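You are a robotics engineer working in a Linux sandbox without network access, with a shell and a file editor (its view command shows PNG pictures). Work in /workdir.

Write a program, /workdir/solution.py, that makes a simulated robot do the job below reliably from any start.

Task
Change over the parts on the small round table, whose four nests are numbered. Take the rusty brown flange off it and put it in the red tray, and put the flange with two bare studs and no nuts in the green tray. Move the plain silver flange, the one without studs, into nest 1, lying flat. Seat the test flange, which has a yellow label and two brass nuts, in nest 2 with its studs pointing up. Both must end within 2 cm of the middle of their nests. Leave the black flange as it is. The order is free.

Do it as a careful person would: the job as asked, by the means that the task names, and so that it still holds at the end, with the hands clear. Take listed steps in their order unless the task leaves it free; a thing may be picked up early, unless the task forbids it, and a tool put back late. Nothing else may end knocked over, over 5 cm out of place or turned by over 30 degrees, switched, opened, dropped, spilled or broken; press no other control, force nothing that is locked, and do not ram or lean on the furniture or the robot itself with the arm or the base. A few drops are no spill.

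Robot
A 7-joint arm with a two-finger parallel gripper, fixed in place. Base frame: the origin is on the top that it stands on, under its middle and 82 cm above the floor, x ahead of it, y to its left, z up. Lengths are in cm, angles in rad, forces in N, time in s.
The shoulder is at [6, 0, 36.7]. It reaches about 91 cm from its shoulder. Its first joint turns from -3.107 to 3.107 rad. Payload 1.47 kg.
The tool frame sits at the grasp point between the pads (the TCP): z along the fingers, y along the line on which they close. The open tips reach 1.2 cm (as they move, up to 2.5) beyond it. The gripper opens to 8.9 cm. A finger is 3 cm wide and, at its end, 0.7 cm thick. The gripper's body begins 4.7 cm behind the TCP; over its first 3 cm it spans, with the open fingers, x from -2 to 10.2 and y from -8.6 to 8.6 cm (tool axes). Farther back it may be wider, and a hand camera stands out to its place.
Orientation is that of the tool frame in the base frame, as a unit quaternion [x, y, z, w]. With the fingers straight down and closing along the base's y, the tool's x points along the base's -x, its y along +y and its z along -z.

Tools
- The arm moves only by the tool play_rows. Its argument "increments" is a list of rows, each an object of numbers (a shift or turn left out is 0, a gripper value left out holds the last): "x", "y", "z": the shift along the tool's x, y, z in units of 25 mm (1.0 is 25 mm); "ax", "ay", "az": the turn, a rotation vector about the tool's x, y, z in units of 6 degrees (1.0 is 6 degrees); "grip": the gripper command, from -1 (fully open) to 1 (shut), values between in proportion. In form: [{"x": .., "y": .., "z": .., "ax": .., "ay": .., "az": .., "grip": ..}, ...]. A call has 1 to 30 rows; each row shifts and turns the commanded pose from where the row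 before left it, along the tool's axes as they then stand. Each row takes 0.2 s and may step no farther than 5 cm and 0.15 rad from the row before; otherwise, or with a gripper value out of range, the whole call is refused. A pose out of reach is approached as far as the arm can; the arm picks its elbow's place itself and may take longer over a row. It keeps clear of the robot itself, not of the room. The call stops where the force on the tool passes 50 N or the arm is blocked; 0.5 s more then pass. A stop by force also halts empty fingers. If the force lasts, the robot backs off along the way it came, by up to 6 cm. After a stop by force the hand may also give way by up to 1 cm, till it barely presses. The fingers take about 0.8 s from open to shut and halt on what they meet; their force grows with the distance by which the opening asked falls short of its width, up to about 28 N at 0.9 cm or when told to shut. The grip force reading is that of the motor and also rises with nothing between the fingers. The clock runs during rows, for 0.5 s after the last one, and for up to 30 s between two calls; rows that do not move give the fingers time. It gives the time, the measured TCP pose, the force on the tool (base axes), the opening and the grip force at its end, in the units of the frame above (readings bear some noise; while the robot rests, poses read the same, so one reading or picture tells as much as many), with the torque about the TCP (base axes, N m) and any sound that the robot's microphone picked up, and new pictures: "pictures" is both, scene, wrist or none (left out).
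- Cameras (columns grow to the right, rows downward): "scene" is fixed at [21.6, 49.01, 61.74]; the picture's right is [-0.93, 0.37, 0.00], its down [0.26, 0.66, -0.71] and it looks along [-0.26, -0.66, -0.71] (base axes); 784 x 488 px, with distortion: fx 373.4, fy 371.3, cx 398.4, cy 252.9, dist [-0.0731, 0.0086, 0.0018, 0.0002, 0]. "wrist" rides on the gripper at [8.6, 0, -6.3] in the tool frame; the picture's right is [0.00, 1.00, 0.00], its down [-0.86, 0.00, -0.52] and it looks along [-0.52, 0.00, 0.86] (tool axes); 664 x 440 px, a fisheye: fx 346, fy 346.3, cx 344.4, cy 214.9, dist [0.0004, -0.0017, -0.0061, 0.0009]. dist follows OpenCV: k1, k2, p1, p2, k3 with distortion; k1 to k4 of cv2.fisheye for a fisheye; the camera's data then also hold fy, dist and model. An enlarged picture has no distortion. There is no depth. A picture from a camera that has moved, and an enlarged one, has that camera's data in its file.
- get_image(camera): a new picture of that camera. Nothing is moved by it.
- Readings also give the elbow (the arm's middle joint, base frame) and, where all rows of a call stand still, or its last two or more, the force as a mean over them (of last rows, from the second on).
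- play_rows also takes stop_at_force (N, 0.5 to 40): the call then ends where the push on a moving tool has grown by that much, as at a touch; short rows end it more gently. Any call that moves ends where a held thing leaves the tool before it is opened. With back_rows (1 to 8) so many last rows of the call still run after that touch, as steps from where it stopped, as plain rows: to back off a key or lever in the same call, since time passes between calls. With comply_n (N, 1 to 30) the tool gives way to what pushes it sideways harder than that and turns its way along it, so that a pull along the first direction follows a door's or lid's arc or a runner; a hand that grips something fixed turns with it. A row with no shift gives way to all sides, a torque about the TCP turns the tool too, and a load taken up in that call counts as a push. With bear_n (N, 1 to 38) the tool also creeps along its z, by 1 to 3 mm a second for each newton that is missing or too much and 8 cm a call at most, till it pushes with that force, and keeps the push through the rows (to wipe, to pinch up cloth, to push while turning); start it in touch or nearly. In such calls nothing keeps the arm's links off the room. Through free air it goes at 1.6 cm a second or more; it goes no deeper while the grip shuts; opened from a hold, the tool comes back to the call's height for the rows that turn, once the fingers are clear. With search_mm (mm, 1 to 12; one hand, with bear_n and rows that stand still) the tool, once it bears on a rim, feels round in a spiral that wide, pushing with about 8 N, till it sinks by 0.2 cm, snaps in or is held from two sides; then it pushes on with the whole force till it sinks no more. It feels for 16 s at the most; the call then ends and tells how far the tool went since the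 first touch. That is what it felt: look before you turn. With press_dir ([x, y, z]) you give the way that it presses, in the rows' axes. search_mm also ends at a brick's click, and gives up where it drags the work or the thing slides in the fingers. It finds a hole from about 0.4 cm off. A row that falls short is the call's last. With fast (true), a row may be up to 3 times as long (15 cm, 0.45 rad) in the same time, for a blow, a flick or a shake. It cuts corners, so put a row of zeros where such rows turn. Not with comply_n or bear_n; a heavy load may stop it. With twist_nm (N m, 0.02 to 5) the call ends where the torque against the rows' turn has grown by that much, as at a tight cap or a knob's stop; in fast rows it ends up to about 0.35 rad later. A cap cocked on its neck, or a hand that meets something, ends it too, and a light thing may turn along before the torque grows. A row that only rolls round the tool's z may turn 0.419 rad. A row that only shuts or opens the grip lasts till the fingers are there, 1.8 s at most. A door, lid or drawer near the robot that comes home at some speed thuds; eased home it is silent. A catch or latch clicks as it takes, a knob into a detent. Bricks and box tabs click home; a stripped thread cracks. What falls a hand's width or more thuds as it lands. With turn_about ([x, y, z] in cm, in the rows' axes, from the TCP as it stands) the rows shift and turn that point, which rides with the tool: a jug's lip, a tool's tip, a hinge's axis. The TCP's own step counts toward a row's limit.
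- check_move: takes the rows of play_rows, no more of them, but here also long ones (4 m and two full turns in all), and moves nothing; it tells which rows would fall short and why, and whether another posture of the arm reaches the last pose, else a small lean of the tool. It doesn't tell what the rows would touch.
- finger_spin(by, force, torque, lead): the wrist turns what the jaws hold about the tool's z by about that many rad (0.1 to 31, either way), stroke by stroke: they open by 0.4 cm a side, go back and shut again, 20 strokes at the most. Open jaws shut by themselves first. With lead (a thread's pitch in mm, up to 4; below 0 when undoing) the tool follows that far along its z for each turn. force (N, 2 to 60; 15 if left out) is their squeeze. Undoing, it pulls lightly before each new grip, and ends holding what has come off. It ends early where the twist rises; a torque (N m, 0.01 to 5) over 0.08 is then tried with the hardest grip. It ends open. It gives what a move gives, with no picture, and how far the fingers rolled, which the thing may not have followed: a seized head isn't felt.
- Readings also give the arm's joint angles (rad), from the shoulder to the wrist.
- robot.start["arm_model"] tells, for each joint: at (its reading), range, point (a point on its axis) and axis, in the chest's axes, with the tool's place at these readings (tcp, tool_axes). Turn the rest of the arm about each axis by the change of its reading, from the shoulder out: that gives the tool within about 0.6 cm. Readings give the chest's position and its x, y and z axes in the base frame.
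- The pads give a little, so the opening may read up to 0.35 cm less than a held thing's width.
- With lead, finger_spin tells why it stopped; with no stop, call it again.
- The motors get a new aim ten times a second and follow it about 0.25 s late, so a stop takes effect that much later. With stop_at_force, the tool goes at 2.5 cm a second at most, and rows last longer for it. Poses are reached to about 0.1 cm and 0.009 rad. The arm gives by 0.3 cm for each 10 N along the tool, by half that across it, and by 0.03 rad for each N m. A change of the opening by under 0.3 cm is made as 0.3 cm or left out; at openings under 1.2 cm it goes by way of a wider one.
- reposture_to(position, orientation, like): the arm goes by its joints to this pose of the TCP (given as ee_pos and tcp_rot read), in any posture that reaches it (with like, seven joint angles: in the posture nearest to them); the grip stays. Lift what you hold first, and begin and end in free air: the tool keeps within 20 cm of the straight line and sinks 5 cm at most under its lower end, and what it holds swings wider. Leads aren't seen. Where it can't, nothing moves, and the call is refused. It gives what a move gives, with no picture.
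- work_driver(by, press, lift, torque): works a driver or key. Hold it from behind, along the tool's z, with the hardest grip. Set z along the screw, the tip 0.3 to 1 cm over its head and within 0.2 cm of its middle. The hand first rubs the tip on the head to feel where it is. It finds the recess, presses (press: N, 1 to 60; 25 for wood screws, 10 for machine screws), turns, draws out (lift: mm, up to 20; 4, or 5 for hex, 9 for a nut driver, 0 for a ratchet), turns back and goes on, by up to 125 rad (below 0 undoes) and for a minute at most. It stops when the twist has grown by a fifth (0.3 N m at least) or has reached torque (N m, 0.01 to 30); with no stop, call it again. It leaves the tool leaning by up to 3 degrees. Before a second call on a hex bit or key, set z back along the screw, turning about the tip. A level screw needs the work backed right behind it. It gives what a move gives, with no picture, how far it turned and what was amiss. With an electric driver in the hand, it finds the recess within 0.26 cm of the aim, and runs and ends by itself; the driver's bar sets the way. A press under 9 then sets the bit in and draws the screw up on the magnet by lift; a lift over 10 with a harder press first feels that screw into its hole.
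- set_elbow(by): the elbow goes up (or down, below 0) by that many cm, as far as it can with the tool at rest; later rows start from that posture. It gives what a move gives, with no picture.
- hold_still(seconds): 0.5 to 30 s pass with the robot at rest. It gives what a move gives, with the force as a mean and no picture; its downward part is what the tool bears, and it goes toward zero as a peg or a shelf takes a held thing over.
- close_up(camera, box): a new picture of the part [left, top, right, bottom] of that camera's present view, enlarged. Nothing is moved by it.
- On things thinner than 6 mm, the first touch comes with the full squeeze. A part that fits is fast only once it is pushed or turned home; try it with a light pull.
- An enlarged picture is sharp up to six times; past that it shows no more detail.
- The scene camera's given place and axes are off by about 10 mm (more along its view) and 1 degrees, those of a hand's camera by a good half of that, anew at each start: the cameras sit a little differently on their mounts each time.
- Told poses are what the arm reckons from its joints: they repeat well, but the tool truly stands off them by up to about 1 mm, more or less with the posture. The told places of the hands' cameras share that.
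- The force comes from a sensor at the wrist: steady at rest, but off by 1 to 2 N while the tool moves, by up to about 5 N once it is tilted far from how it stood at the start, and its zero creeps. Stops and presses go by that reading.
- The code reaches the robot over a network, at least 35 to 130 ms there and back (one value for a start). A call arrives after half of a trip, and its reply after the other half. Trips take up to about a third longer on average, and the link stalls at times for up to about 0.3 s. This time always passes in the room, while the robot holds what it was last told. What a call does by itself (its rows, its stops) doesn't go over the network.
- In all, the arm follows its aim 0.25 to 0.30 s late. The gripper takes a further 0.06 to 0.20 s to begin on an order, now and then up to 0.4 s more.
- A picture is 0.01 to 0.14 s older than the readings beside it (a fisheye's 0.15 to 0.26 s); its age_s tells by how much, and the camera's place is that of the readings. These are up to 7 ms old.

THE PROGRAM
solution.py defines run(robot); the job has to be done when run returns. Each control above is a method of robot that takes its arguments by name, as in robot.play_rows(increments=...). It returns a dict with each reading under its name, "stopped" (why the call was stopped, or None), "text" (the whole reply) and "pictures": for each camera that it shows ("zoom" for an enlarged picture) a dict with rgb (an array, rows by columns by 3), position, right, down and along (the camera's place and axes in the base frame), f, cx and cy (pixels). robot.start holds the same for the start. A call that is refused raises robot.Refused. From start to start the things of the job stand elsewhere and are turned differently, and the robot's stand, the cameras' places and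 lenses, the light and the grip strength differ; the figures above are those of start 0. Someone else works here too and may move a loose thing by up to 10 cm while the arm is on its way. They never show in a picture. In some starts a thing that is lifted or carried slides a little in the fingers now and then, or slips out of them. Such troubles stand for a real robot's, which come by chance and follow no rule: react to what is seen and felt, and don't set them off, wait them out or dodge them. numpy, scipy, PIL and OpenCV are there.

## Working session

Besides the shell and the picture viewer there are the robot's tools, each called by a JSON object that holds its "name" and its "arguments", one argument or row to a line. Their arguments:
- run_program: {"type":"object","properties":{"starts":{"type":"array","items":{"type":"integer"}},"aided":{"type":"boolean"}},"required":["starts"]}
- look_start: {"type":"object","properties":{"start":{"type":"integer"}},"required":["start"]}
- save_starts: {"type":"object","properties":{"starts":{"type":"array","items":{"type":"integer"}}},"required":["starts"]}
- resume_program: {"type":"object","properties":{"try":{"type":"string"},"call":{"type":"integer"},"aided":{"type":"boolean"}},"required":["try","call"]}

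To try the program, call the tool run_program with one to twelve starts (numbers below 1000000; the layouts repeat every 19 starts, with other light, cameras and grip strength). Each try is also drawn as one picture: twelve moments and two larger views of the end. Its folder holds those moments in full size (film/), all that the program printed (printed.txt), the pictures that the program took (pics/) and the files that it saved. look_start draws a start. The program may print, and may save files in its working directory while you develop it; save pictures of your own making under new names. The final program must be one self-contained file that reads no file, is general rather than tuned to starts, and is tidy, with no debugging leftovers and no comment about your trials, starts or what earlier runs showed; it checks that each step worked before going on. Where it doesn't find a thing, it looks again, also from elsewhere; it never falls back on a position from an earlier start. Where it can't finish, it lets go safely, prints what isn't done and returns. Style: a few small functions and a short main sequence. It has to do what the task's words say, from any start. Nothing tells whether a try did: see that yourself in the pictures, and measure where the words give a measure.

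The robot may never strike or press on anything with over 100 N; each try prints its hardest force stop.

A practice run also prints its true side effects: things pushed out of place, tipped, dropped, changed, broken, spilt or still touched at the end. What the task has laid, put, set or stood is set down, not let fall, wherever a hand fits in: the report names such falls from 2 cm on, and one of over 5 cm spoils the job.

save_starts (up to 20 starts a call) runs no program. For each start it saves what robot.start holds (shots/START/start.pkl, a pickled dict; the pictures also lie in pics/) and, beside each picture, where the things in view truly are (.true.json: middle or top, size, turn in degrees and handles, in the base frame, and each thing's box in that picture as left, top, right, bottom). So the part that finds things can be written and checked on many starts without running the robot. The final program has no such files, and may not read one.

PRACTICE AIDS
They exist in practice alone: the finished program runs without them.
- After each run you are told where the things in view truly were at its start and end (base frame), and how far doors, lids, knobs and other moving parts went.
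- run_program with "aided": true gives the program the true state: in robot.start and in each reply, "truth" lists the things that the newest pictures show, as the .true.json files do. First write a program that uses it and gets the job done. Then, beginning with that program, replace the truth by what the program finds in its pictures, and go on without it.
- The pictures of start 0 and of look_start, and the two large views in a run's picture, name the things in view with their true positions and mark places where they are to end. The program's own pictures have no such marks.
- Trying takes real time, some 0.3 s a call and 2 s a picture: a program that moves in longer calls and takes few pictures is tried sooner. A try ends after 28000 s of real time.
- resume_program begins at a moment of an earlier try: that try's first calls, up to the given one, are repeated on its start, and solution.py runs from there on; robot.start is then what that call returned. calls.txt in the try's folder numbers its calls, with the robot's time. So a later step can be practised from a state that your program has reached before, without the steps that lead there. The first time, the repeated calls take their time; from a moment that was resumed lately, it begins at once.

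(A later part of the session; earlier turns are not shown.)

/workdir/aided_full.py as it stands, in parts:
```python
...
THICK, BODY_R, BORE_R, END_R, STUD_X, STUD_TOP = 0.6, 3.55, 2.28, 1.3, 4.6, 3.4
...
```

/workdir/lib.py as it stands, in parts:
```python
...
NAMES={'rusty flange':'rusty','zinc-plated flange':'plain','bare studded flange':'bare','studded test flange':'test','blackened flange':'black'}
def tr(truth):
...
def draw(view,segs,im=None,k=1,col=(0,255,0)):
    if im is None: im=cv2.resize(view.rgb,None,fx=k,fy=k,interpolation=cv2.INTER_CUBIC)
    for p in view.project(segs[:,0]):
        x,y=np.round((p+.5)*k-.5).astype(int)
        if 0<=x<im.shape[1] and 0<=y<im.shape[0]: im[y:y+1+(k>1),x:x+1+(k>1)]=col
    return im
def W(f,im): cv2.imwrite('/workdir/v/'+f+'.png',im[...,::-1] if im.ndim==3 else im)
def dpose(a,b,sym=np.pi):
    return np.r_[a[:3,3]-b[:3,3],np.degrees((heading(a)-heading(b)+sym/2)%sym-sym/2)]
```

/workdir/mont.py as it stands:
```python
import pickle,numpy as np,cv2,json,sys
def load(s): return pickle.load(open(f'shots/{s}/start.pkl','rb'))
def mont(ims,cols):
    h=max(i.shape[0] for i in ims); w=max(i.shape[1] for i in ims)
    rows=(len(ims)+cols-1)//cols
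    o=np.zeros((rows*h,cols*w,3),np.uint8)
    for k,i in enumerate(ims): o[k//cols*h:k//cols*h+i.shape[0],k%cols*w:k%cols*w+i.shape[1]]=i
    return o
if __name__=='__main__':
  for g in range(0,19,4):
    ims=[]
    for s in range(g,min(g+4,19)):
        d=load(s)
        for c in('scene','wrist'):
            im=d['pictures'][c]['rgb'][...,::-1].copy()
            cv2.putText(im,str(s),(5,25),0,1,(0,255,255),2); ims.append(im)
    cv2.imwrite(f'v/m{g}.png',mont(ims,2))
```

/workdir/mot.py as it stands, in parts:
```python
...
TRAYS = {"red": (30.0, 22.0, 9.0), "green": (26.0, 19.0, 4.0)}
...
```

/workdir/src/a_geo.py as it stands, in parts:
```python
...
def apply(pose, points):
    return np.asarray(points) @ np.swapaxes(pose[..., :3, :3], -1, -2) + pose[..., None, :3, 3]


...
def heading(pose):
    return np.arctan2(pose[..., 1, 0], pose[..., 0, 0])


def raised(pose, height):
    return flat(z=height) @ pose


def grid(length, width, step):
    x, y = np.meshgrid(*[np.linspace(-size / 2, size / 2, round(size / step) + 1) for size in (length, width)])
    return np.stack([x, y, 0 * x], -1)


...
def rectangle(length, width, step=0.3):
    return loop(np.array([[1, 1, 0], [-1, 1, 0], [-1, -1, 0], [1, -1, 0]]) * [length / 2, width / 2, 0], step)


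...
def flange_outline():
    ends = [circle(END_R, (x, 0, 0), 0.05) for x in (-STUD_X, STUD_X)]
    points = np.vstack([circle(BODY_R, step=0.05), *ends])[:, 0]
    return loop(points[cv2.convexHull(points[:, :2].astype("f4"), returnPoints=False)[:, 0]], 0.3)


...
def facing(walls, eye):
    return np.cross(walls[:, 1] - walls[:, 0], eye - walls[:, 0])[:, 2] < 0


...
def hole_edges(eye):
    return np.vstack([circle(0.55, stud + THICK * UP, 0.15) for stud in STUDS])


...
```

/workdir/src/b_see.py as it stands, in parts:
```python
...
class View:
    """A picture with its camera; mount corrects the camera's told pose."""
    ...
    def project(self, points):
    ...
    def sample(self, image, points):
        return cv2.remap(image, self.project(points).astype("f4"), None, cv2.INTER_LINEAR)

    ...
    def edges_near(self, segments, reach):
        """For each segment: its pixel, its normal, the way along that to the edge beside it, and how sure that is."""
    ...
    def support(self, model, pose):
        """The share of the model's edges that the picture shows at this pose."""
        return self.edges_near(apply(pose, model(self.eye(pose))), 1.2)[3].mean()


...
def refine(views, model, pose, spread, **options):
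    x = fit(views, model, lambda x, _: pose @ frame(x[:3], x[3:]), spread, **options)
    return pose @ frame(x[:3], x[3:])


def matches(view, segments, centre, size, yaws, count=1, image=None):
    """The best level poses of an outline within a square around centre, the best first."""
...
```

View /workdir/v/b.png

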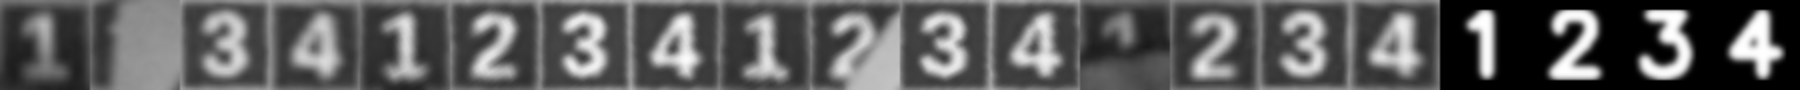

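View /workdir/v/a.png

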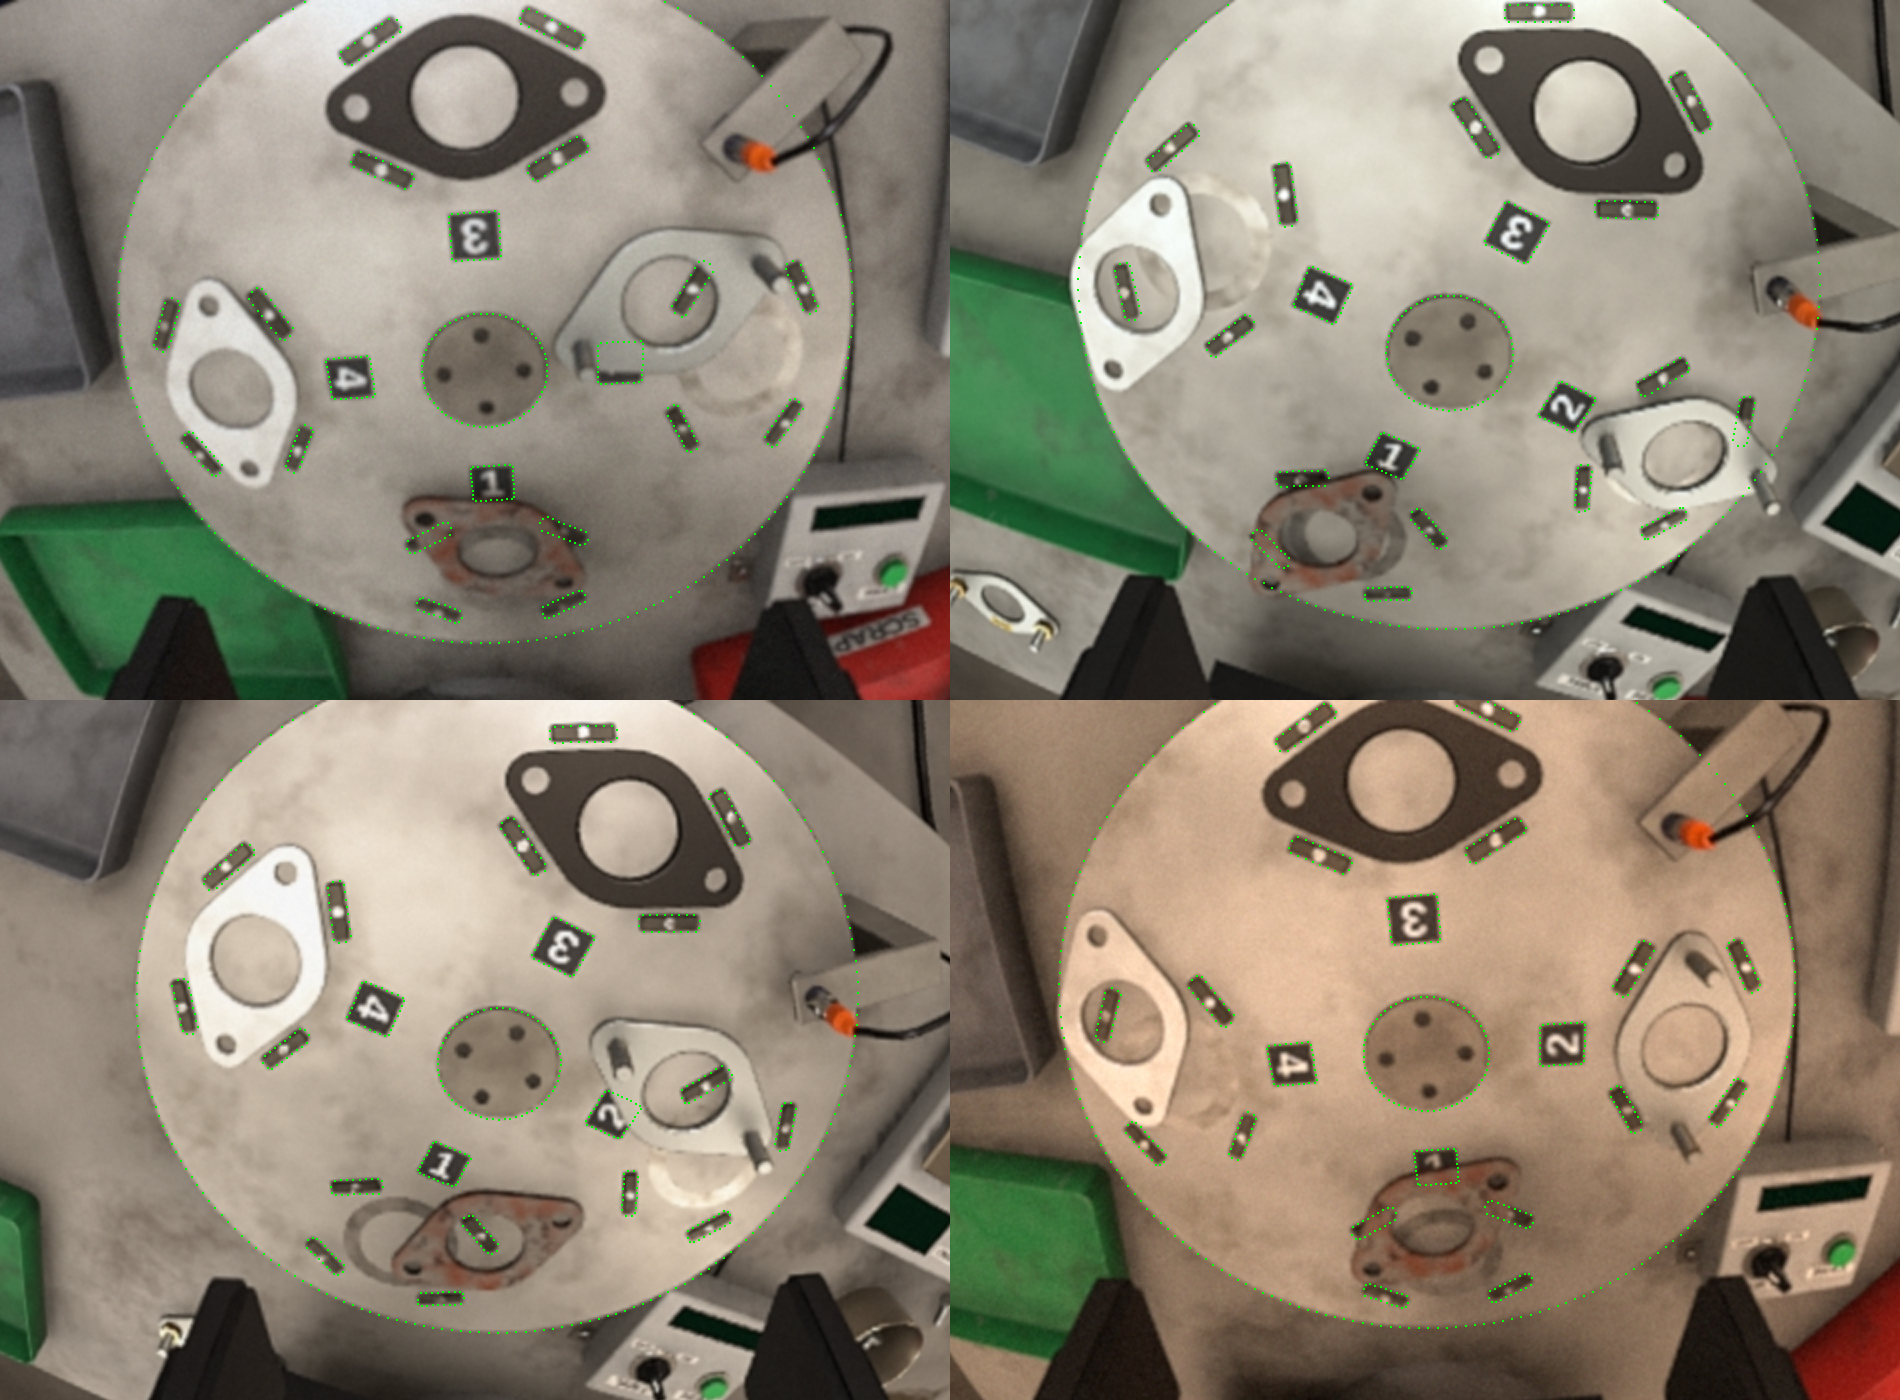

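```bash
cd /workdir && cat > t3.py <<'EOF'
from lib import *
import sys
res=[]
for s in (0,3,7,10):
    log=pickle.load(open(f'runs/006_start{s}/log.pkl','rb'));m=np.load(f'runs/006_start{s}/mount.npy')
    for i,l in enumerate(log):
        tg=l['tag'].split();T=tr(l['truth'])
        if tg[0] in('held','lost','tray','search'): continue
        v=View(l['pic'],m)
        for k in (NAMES.values() if tg[0]=='table' else tg[1:]):
            if k not in T or (tg[0]=='table' and T[k][2,3]<5): continue
            z=6.8 if T[k][2,3]>5 else 0 if T[k][2,3]<.2 else .4
            t=time.time()
            c=matches(v,FLANGE,[*T[k][:2,3]+[1,-1],z+THICK+.1],10,np.radians(np.arange(0,180,5)),3)
            p0=raised(c[0][0],-THICK)
            p=refine([v],flange_edges,p0,[1,1,.3,.05,.05,.1])
            res.append((s,i,k,p,v))
            if len(sys.argv)>1 or abs(dpose(p,T[k])[:3]).max()>.25 or v.support(flange_edges,p)<.5:
              print(s,i,l['tag'],k,dpose(p0,T[k])[[0,1,3]],f'{c[0][1]:.2f} {c[1][1]:.2f}',dpose(p,T[k]),'tilt',round(np.degrees(np.arccos(p[2,2]))),T['tilt '+k],f'sup {v.support(flange_edges,p):.2f} hole {v.support(hole_edges,p):.2f} stud {v.support(stud_edges,p):.2f}')
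            res[-1]+=(tg[0],dpose(p,T[k]),v.support(flange_edges,p),v.support(hole_edges,p),v.support(stud_edges,p))
for tg in ('table','flange','hover','low','done'):
  for k in NAMES.values():
    r=[x for x in res if x[5]==tg and x[2]==k]
    if r:
        e=np.array([x[6] for x in r]);f=np.array([x[7:] for x in r])
        print(tg,k,len(r),'rms',np.sqrt((e**2).mean(0)),'dz',e[:,2].mean().round(2),'min',f.min(0),'max',f.max(0))
EOF
python t3.py
```

```text
0 0 table rusty [-0.2  0.2  1. ] 0.55 0.16 [-0.17  0.28 -0.25 -0.1 ] tilt 3 5 sup 0.70 hole 0.60 stud 0.03
0 1 table rusty [0.1 0.2 1. ] 0.45 0.13 [-0.23  0.16 -0.28  0.3 ] tilt 4 5 sup 0.58 hole 0.71 stud 0.10
0 2 table bare [ 0.1 -0.1 -1. ] 0.45 0.29 [-0.07 -0.14 -0.25 -1.24] tilt 1 3 sup 0.52 hole 0.24 stud 0.37
3 0 table rusty [-0.2  0.2 -2. ] 0.57 0.18 [-0.26  0.16 -0.07 -0.09] tilt 3 5 sup 0.73 hole 0.66 stud 0.06
3 1 table rusty [-0.2  0.2 -2. ] 0.48 0.16 [-0.32  0.17 -0.19 -1.15] tilt 2 5 sup 0.60 hole 0.56 stud 0.06
3 2 table rusty [-0.2  0.2  3. ] 0.59 0.20 [-0.35  0.03 -0.31  0.37] tilt 3 5 sup 0.74 hole 0.66 stud 0.04
3 2 table plain [-0.2  0.2  0. ] 0.37 0.18 [-0.11  0.16  0.07  0.49] tilt 0 0 sup 0.42 hole 0.63 stud 0.16
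3 4 flange rusty rusty [-0.2 -0.1  3. ] 0.53 0.16 [-0.26  0.04 -0.16 -0.62] tilt 2 5 sup 0.69 hole 0.50 stud 0.01
3 5 hover rusty rusty [-0.5  0.2  3. ] 0.47 0.15 [-0.27  0.11 -0.07 -0.51] tilt 1 5 sup 0.65 hole 0.50 stud 0.05
3 6 low rusty rusty [-0.5  0.2  3. ] 0.49 0.16 [-0.33  0.12 -0.04 -0.6 ] tilt 3 5 sup 0.54 hole 0.47 stud 0.02
3 18 done bare bare [-0.2 -0.1  2. ] 0.71 0.23 [-0.26 -0.04 -0.07  0.11] tilt 1 0 sup 0.74 hole 0.16 stud 0.46
3 32 done test test [-0.2  0.2  0. ] 0.60 0.18 [-0.27  0.03 -0.06 -0.01] tilt 1 0 sup 0.70 hole 0.07 stud 0.54
7 2 table plain [ 0.1 -0.1  0. ] 0.64 0.15 [ 0.02 -0.09 -0.27  0.39] tilt 1 0 sup 0.66 hole 0.67 stud 0.25
7 2 table bare [ 0.1 -0.1  2. ] 0.37 0.26 [ 0.09 -0.15  0.01  0.93] tilt 2 4 sup 0.46 hole 0.31 stud 0.36
7 30 done plain plain [ 0.1 -6.1 49. ] 0.06 0.02 [ 0.1  -6.    0.1  49.51] tilt 0 0 sup 0.03 hole 0.00 stud 0.01
7 38 table test [-0.2 -0.4 40. ] 0.40 0.23 [-0.22 -0.37 -0.29 37.2 ] tilt 1 0 sup 0.40 hole 0.14 stud 0.03
10 2 table rusty [ 0.1 -0.1  2. ] 0.59 0.16 [-0.01 -0.08 -0.31  0.06] tilt 0 0 sup 0.72 hole 0.78 stud 0.09
table rusty 12 rms [0.19 0.13 0.21 0.49] dz -0.17 min [0.58 0.56 0.03] max [0.83 0.78 0.18]
table plain 16 rms [0.14 0.1  0.11 0.92] dz -0.05 min [0.42 0.25 0.02] max [0.79 0.82 0.25]
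table bare 12 rms [0.13 0.12 0.15 0.73] dz -0.09 min [0.46 0.23 0.32] max [0.72 0.55 0.63]
table test 4 rms [ 0.2   0.2   0.15 18.61] dz -0.05 min [0.4  0.14 0.03] max [0.68 0.19 0.56]
table black 16 rms [0.14 0.08 0.11 0.25] dz -0.05 min [0.82 0.53 0.01] max [0.91 0.93 0.2 ]
flange rusty 5 rms [0.15 0.06 0.1  0.33] dz -0.06 min [0.64 0.5  0.01] max [0.77 0.81 0.06]
flange plain 4 rms [0.14 0.09 0.11 0.49] dz -0.11 min [0.68 0.77 0.02] max [0.81 0.82 0.05]
flange bare 4 rms [0.08 0.13 0.13 0.88] dz -0.11 min [0.66 0.22 0.31] max [0.73 0.3  0.63]
flange test 4 rms [0.18 0.11 0.1  0.4 ] dz -0.09 min [0.67 0.06 0.47] max [0.69 0.11 0.57]
hover rusty 5 rms [0.14 0.09 0.07 0.34] dz 0.0 min [0.63 0.5  0.02] max [0.72 0.79 0.06]
hover plain 4 rms [0.14 0.11 0.06 0.3 ] dz -0.04 min [0.64 0.6  0.01] max [0.73 0.77 0.05]
hover bare 4 rms [0.07 0.13 0.11 0.26] dz -0.09 min [0.63 0.18 0.25] max [0.71 0.26 0.42]
hover test 4 rms [0.14 0.14 0.04 0.27] dz -0.03 min [0.59 0.07 0.44] max [0.66 0.08 0.54]
low rusty 5 rms [0.17 0.1  0.05 0.48] dz 0.02 min [0.54 0.47 0.01] max [0.67 0.77 0.05]
low plain 4 rms [0.13 0.11 0.06 0.51] dz 0.04 min [0.59 0.51 0.01] max [0.63 0.71 0.04]
low bare 4 rms [0.08 0.15 0.03 0.8 ] dz -0.0 min [0.51 0.09 0.17] max [0.6  0.22 0.33]
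low test 4 rms [0.13 0.17 0.06 0.26] dz 0.06 min [0.5  0.03 0.27] max [0.55 0.08 0.35]
done rusty 4 rms [0.14 0.09 0.07 0.51] dz -0.06 min [0.62 0.72 0.01] max [0.76 0.86 0.07]
done plain 4 rms [ 0.11  3.    0.14 24.75] dz -0.07 min [0.03 0.   0.01] max [0.74 0.82 0.06]
done bare 4 rms [0.17 0.1  0.05 0.16] dz -0.05 min [0.71 0.15 0.41] max [0.77 0.2  0.6 ]
done test 4 rms [0.16 0.12 0.16 0.36] dz -0.15 min [0.66 0.07 0.47] max [0.7  0.18 0.55]
```

```bash
cd /workdir && cat > t4.py <<'EOF'
from lib import *
ims=[];rows=[]
g=grid(12,7.2,.12)
hull=flange_outline()[:,0,:2].astype('f4')
inside=np.array([cv2.pointPolygonTest(hull,(float(x),float(y)),True) for x,y,_ in g.reshape(-1,3)]).reshape(g.shape[:2])
face=(inside>.15)&(np.hypot(g[...,0],g[...,1])>BORE_R+.15)
def feats(v,p,white):
    px=v.sample(cv2.GaussianBlur(v.rgb,None,.8),apply(p,g+THICK*UP)).astype(float)
    c=np.log((px[face]+8)/(white+8))
    red=c[:,0]-c[:,1];yel=c[:,1]-c[:,2]
    return np.array([np.median(c[:,1]),np.percentile(red,75),np.percentile(yel,75),np.percentile(yel,92),np.mean((yel>.3)&(yel>red)),v.support(hole_edges,p),v.support(stud_edges,p)]),px.astype('u1')
def whiteof(v,tab):
    px=v.sample(v.rgb,apply(tab,grid(26,26,.5))).reshape(-1,3);px=px[px.max(1)>0]
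    return np.median(px,0)
for s in (0,3,7,10):
    log=pickle.load(open(f'runs/006_start{s}/log.pkl','rb'));m=np.load(f'runs/006_start{s}/mount.npy')
    tab=tr(log[0]['truth'])['table']
    ws=[whiteof(View(l['pic'],m),tab) for l in log if l['tag']=='table'];print(np.array(ws).tolist());white=np.median(ws[:3],0)
    for i,l in enumerate(log):
        tg=l['tag'].split();T=tr(l['truth'])
        if tg[0] in('held','lost','tray','search') or (s,i) in((7,30),(7,38),(7,37)): continue
        v=View(l['pic'],m)
        for k in (NAMES.values() if tg[0]=='table' else tg[1:]):
            if k not in T or (tg[0]=='table' and T[k][2,3]<5): continue
            p=refine([v],flange_edges,T[k],[1,1,.3,.05,.05,.1])
            f,px=feats(v,p,white);rows.append((k,tg[0],f))
            if i in(1,) or tg[0] in('flange','done'): ims.append((k,px))
for s in range(38):
    d=load(s);j=json.load(open(glob.glob(f'shots/{s}/**/*wrist.true.json',recursive=True)[0]));T=tr(j if isinstance(j,list) else j['things'])
    v=View(d['pictures']['wrist'])
    j=json.load(open(glob.glob(f'shots/{s}/**/*scene.true.json',recursive=True)[0]));tab=T.get('table',tr(j if isinstance(j,list) else j['things']).get('table'))
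    white=whiteof(v,tab)
    for k in NAMES.values():
        if k in T:
            p=raised(matches(v,FLANGE,T[k][:3,3]+THICK*UP,4,heading(T[k])+np.radians([-5,0,5]))[0][0],-THICK)
            p=refine([v],flange_edges,p,[1,1,.5,.05,.05,.1])
            uv=v.project(apply(p,FLANGE[:,0]))
            if v.support(flange_edges,p)>.45 and (uv>0).all() and (uv<[664,440]).all():
                f,px=feats(v,p,white);rows.append((k,'start',f));ims.append((k,px))
for k in NAMES.values():
  for tg in ('start','table','flange','hover','low','done'):
    f=np.array([r[2] for r in rows if r[0]==k and r[1]==tg])
    if len(f): print(k,tg,len(f),'min',f.min(0),'max',f.max(0))
ims.sort(key=lambda x:x[0]);W('a',mont([i for _,i in ims],16))
EOF
python t4.py
```

```text
[[171.0, 163.0, 153.0], [156.0, 148.0, 138.0], [165.0, 156.0, 145.0], [161.0, 153.0, 142.0]]
[[190.0, 184.0, 169.0], [175.0, 168.0, 155.0], [178.0, 170.0, 156.0], [181.0, 175.0, 161.0]]
[[192.0, 177.0, 160.0], [181.0, 167.0, 150.0], [157.0, 144.0, 129.0], [189.0, 174.0, 156.0]]
[[193.0, 161.0, 133.0], [182.0, 150.0, 124.0], [177.0, 146.0, 119.0], [184.0, 152.0, 125.0]]
rusty start 18 min [-0.57  0.15  0.03  0.06  0.    0.4   0.03] max [0.09 0.19 0.09 0.12 0.   0.86 0.12]
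rusty table 12 min [-0.6   0.16  0.06  0.09  0.    0.56  0.02] max [-0.36  0.19  0.08  0.12  0.    0.81  0.17]
rusty flange 5 min [-0.57  0.18  0.06  0.1   0.    0.54  0.01] max [-0.47  0.24  0.08  0.12  0.    0.81  0.05]
rusty hover 5 min [-0.74  0.18  0.06  0.1   0.    0.53  0.02] max [-0.44  0.24  0.08  0.12  0.    0.78  0.05]
rusty low 5 min [-0.94  0.17  0.06  0.09  0.    0.47  0.01] max [-0.57  0.24  0.09  0.13  0.    0.77  0.06]
rusty done 4 min [-0.62  0.23  0.06  0.09  0.    0.71  0.02] max [-0.49  0.24  0.08  0.12  0.    0.86  0.06]
plain start 34 min [ 0.   -0.09 -0.1  -0.08  0.    0.39  0.01] max [ 0.66  0.   -0.    0.    0.    0.88  0.22]
plain table 15 min [ 0.   -0.1  -0.08 -0.05  0.    0.25  0.02] max [ 0.43 -0.01 -0.01  0.    0.    0.82  0.26]
plain flange 4 min [ 0.14 -0.02 -0.02 -0.02  0.    0.78  0.02] max [ 0.27 -0.01 -0.02 -0.01  0.    0.83  0.05]
plain hover 4 min [ 0.01 -0.02 -0.02 -0.01  0.    0.61  0.01] max [ 0.2  -0.01 -0.01 -0.01  0.    0.78  0.05]
plain low 4 min [-0.05 -0.02 -0.02 -0.01  0.    0.51  0.01] max [ 0.1  -0.01 -0.01  0.    0.    0.71  0.04]
plain done 3 min [ 0.12 -0.02 -0.02 -0.01  0.    0.71  0.02] max [ 0.28 -0.02 -0.01 -0.01  0.    0.82  0.06]
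bare start 34 min [-0.46 -0.05 -0.04 -0.03  0.    0.13  0.23] max [0.43 0.   0.02 0.03 0.   0.64 0.69]
bare table 12 min [-0.3  -0.04 -0.02 -0.02  0.    0.24  0.32] max [ 0.24 -0.01  0.02  0.02  0.    0.54  0.6 ]
bare flange 4 min [-0.13 -0.03 -0.01 -0.    0.    0.23  0.3 ] max [-0.08 -0.03  0.    0.01  0.    0.29  0.65]
bare hover 4 min [-0.36 -0.04 -0.01 -0.    0.    0.18  0.24] max [ 0.06 -0.02  0.01  0.02  0.    0.28  0.42]
bare low 4 min [-0.5  -0.03 -0.    0.01  0.    0.09  0.21] max [-0.26 -0.01  0.01  0.03  0.    0.21  0.39]
bare done 4 min [-0.3  -0.03  0.    0.01  0.    0.15  0.41] max [-0.11 -0.03  0.01  0.03  0.    0.19  0.6 ]
test start 4 min [-0.76 -0.01  0.04  0.32  0.09  0.37  0.29] max [0.14 0.06 0.2  0.45 0.17 0.54 0.65]
test table 3 min [0.06 0.   0.08 0.37 0.13 0.13 0.49] max [0.11 0.02 0.1  0.4  0.15 0.2  0.55]
test flange 4 min [-0.29 -0.01  0.03  0.43  0.14  0.06  0.5 ] max [-0.14  0.01  0.04  0.44  0.14  0.12  0.57]
test hover 4 min [-0.64  0.    0.04  0.46  0.15  0.06  0.45] max [-0.45  0.05  0.12  0.49  0.17  0.09  0.56]
test low 4 min [-1.09  0.02  0.07  0.51  0.18  0.03  0.26] max [-0.79  0.06  0.13  0.55  0.21  0.08  0.38]
test done 3 min [-0.13 -0.02  0.01  0.42  0.14  0.07  0.49] max [-0.09 -0.    0.04  0.43  0.15  0.12  0.59]
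black start 34 min [-1.14  0.02 -0.02 -0.02  0.    0.18  0.03] max [-0.62  0.08  0.05  0.1   0.    0.71  0.16]
black table 15 min [-1.07  0.01 -0.03 -0.02  0.    0.53  0.01] max [-0.55  0.06  0.04  0.06  0.    0.93  0.2 ]
```

View /workdir/v/a.png

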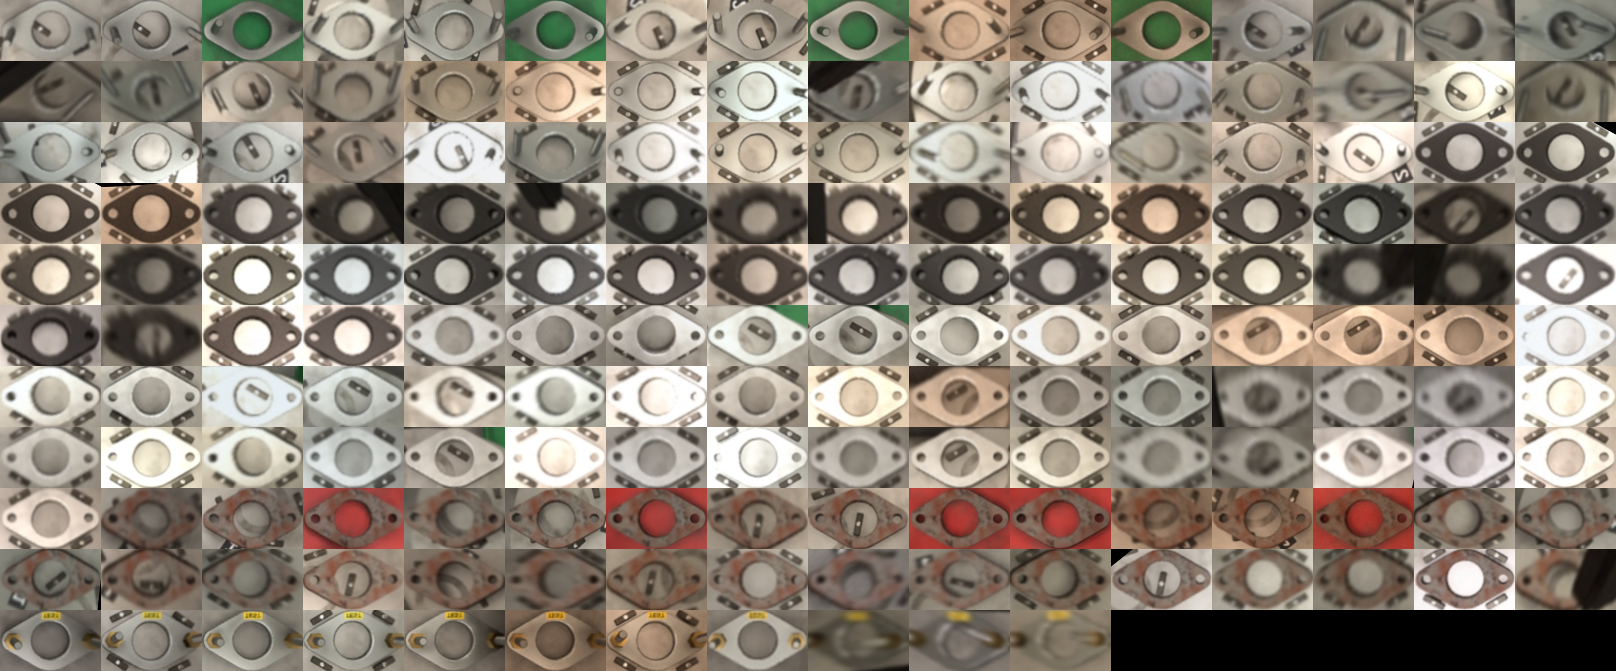

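```bash
cd /workdir && cat > t5.py <<'EOF'
from lib import *
rows=[]
def hole2(eye):
    h=hole_edges(eye);return h[~facing(h,eye)]
def sup(v,model,p,r): return v.edges_near(apply(p,model(v.eye(p))),r)[3].mean()
def feats(v,p):
    a,b,c=sup(v,hole2,p,1.2),sup(v,stud_edges,p,1.2),sup(v,stud_edges,p,2)
    return np.array([a,b,c,b-a,c-a,c-.5*a,c-v.support(hole_edges,p)])
for s in (0,3,7,10):
    log=pickle.load(open(f'runs/006_start{s}/log.pkl','rb'));m=np.load(f'runs/006_start{s}/mount.npy')
    for i,l in enumerate(log):
        tg=l['tag'].split();T=tr(l['truth'])
        if tg[0] in('held','lost','tray','search') or (s,i) in((7,30),(7,38),(7,37)): continue
        v=View(l['pic'],m)
        for k in (NAMES.values() if tg[0]=='table' else tg[1:]):
            if k not in T or k not in('plain','bare'): continue
            p=refine([v],flange_edges,T[k],[1,1,.3,.05,.05,.1])
            rows.append((k,tg[0],feats(v,p)))
for s in range(38):
    d=load(s);j=json.load(open(glob.glob(f'shots/{s}/**/*wrist.true.json',recursive=True)[0]));T=tr(j if isinstance(j,list) else j['things'])
    v=View(d['pictures']['wrist'])
    for k in ('plain','bare'):
        if k in T:
            p=raised(matches(v,FLANGE,T[k][:3,3]+THICK*UP,4,heading(T[k])+np.radians([-5,0,5]))[0][0],-THICK)
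            p=refine([v],flange_edges,p,[1,1,.5,.05,.05,.1])
            uv=v.project(apply(p,FLANGE[:,0]))
            if v.support(flange_edges,p)>.45 and (uv>0).all() and (uv<[664,440]).all():
                rows.append((k,'start',feats(v,p)))
for k in ('plain','bare'):
  for tg in ('start','table','flange','hover','low','done'):
    f=np.array([r[2] for r in rows if r[0]==k and r[1]==tg])
    if len(f): print(k,tg,len(f),'min',f.min(0),'max',f.max(0))
EOF
python t5.py
cat > t6.py <<'EOF'
from lib import *
def tray_mask(v,colour,white):
    r,g,b=np.moveaxis((cv2.GaussianBlur(v.rgb,None,1)+6.)/white,-1,0)
    return (r>1.6*np.maximum(g,b)) if colour=='red' else (g>1.25*np.maximum(r,b))
ims=[]
for s in (0,3,7,10):
    log=pickle.load(open(f'runs/006_start{s}/log.pkl','rb'));m=np.load(f'runs/006_start{s}/mount.npy')
    tab=tr(log[0]['truth'])['table'];v=View(log[1]['pic'],m)
    white=np.median(v.sample(v.rgb,apply(tab,grid(26,26,.5))),(0,1))
    for i,l in enumerate(log):
        if l['tag'].startswith('tray') or l['tag']=='done rusty' or i==1:
            v=View(l['pic'],m);im=v.rgb.copy();T=tr(l['truth'])
            for c,col in(('red',(255,255,0)),('green',(0,255,255))):
                mk=tray_mask(v,c,white).astype('u1');im[(mk-cv2.erode(mk,np.ones((3,3))))>0]=col
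                if c in T: draw(v,apply(T[c],rectangle(*TRAYS[c][:2])+TRAYS[c][2]*UP),im,col=(255,255,255))
            ims.append(cv2.resize(im,None,fx=.75,fy=.75,interpolation=cv2.INTER_AREA))
W('a',mont(ims,4))
EOF
python t6.py
```

```text
plain start 34 min [ 0.48  0.01  0.02 -0.87 -0.85 -0.39 -0.8 ] max [ 0.92  0.22  0.26 -0.3  -0.26 -0.   -0.17]
plain table 15 min [ 0.24  0.02  0.04 -0.88 -0.85 -0.4  -0.76] max [ 0.91  0.26  0.34 -0.1  -0.09  0.03 -0.1 ]
plain flange 4 min [ 0.79  0.02  0.03 -0.84 -0.84 -0.4  -0.8 ] max [ 0.86  0.05  0.07 -0.74 -0.72 -0.33 -0.72]
plain hover 4 min [ 0.65  0.01  0.02 -0.83 -0.82 -0.4  -0.75] max [ 0.84  0.05  0.07 -0.6  -0.57 -0.25 -0.54]
plain low 4 min [ 0.53  0.01  0.02 -0.74 -0.74 -0.36 -0.69] max [ 0.76  0.04  0.06 -0.5  -0.48 -0.21 -0.45]
plain done 3 min [ 0.75  0.02  0.04 -0.79 -0.77 -0.36 -0.74] max [ 0.82  0.06  0.07 -0.74 -0.72 -0.34 -0.67]
bare start 34 min [ 0.1   0.23  0.39 -0.26 -0.16  0.14 -0.09] max [0.69 0.69 0.76 0.47 0.54 0.65 0.45]
bare table 15 min [ 0.07  0.23  0.29 -0.08  0.02  0.22 -0.05] max [0.52 0.6  0.69 0.37 0.46 0.57 0.39]
bare flange 4 min [0.13 0.3  0.43 0.17 0.3  0.36 0.17] max [0.25 0.65 0.74 0.47 0.56 0.65 0.49]
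bare hover 4 min [0.11 0.24 0.41 0.13 0.29 0.36 0.22] max [0.22 0.42 0.51 0.28 0.37 0.44 0.29]
bare low 4 min [0.06 0.21 0.33 0.07 0.22 0.29 0.19] max [0.14 0.39 0.48 0.3  0.39 0.43 0.27]
bare done 4 min [0.14 0.41 0.47 0.24 0.31 0.39 0.32] max [0.22 0.6  0.65 0.46 0.51 0.58 0.46]
```

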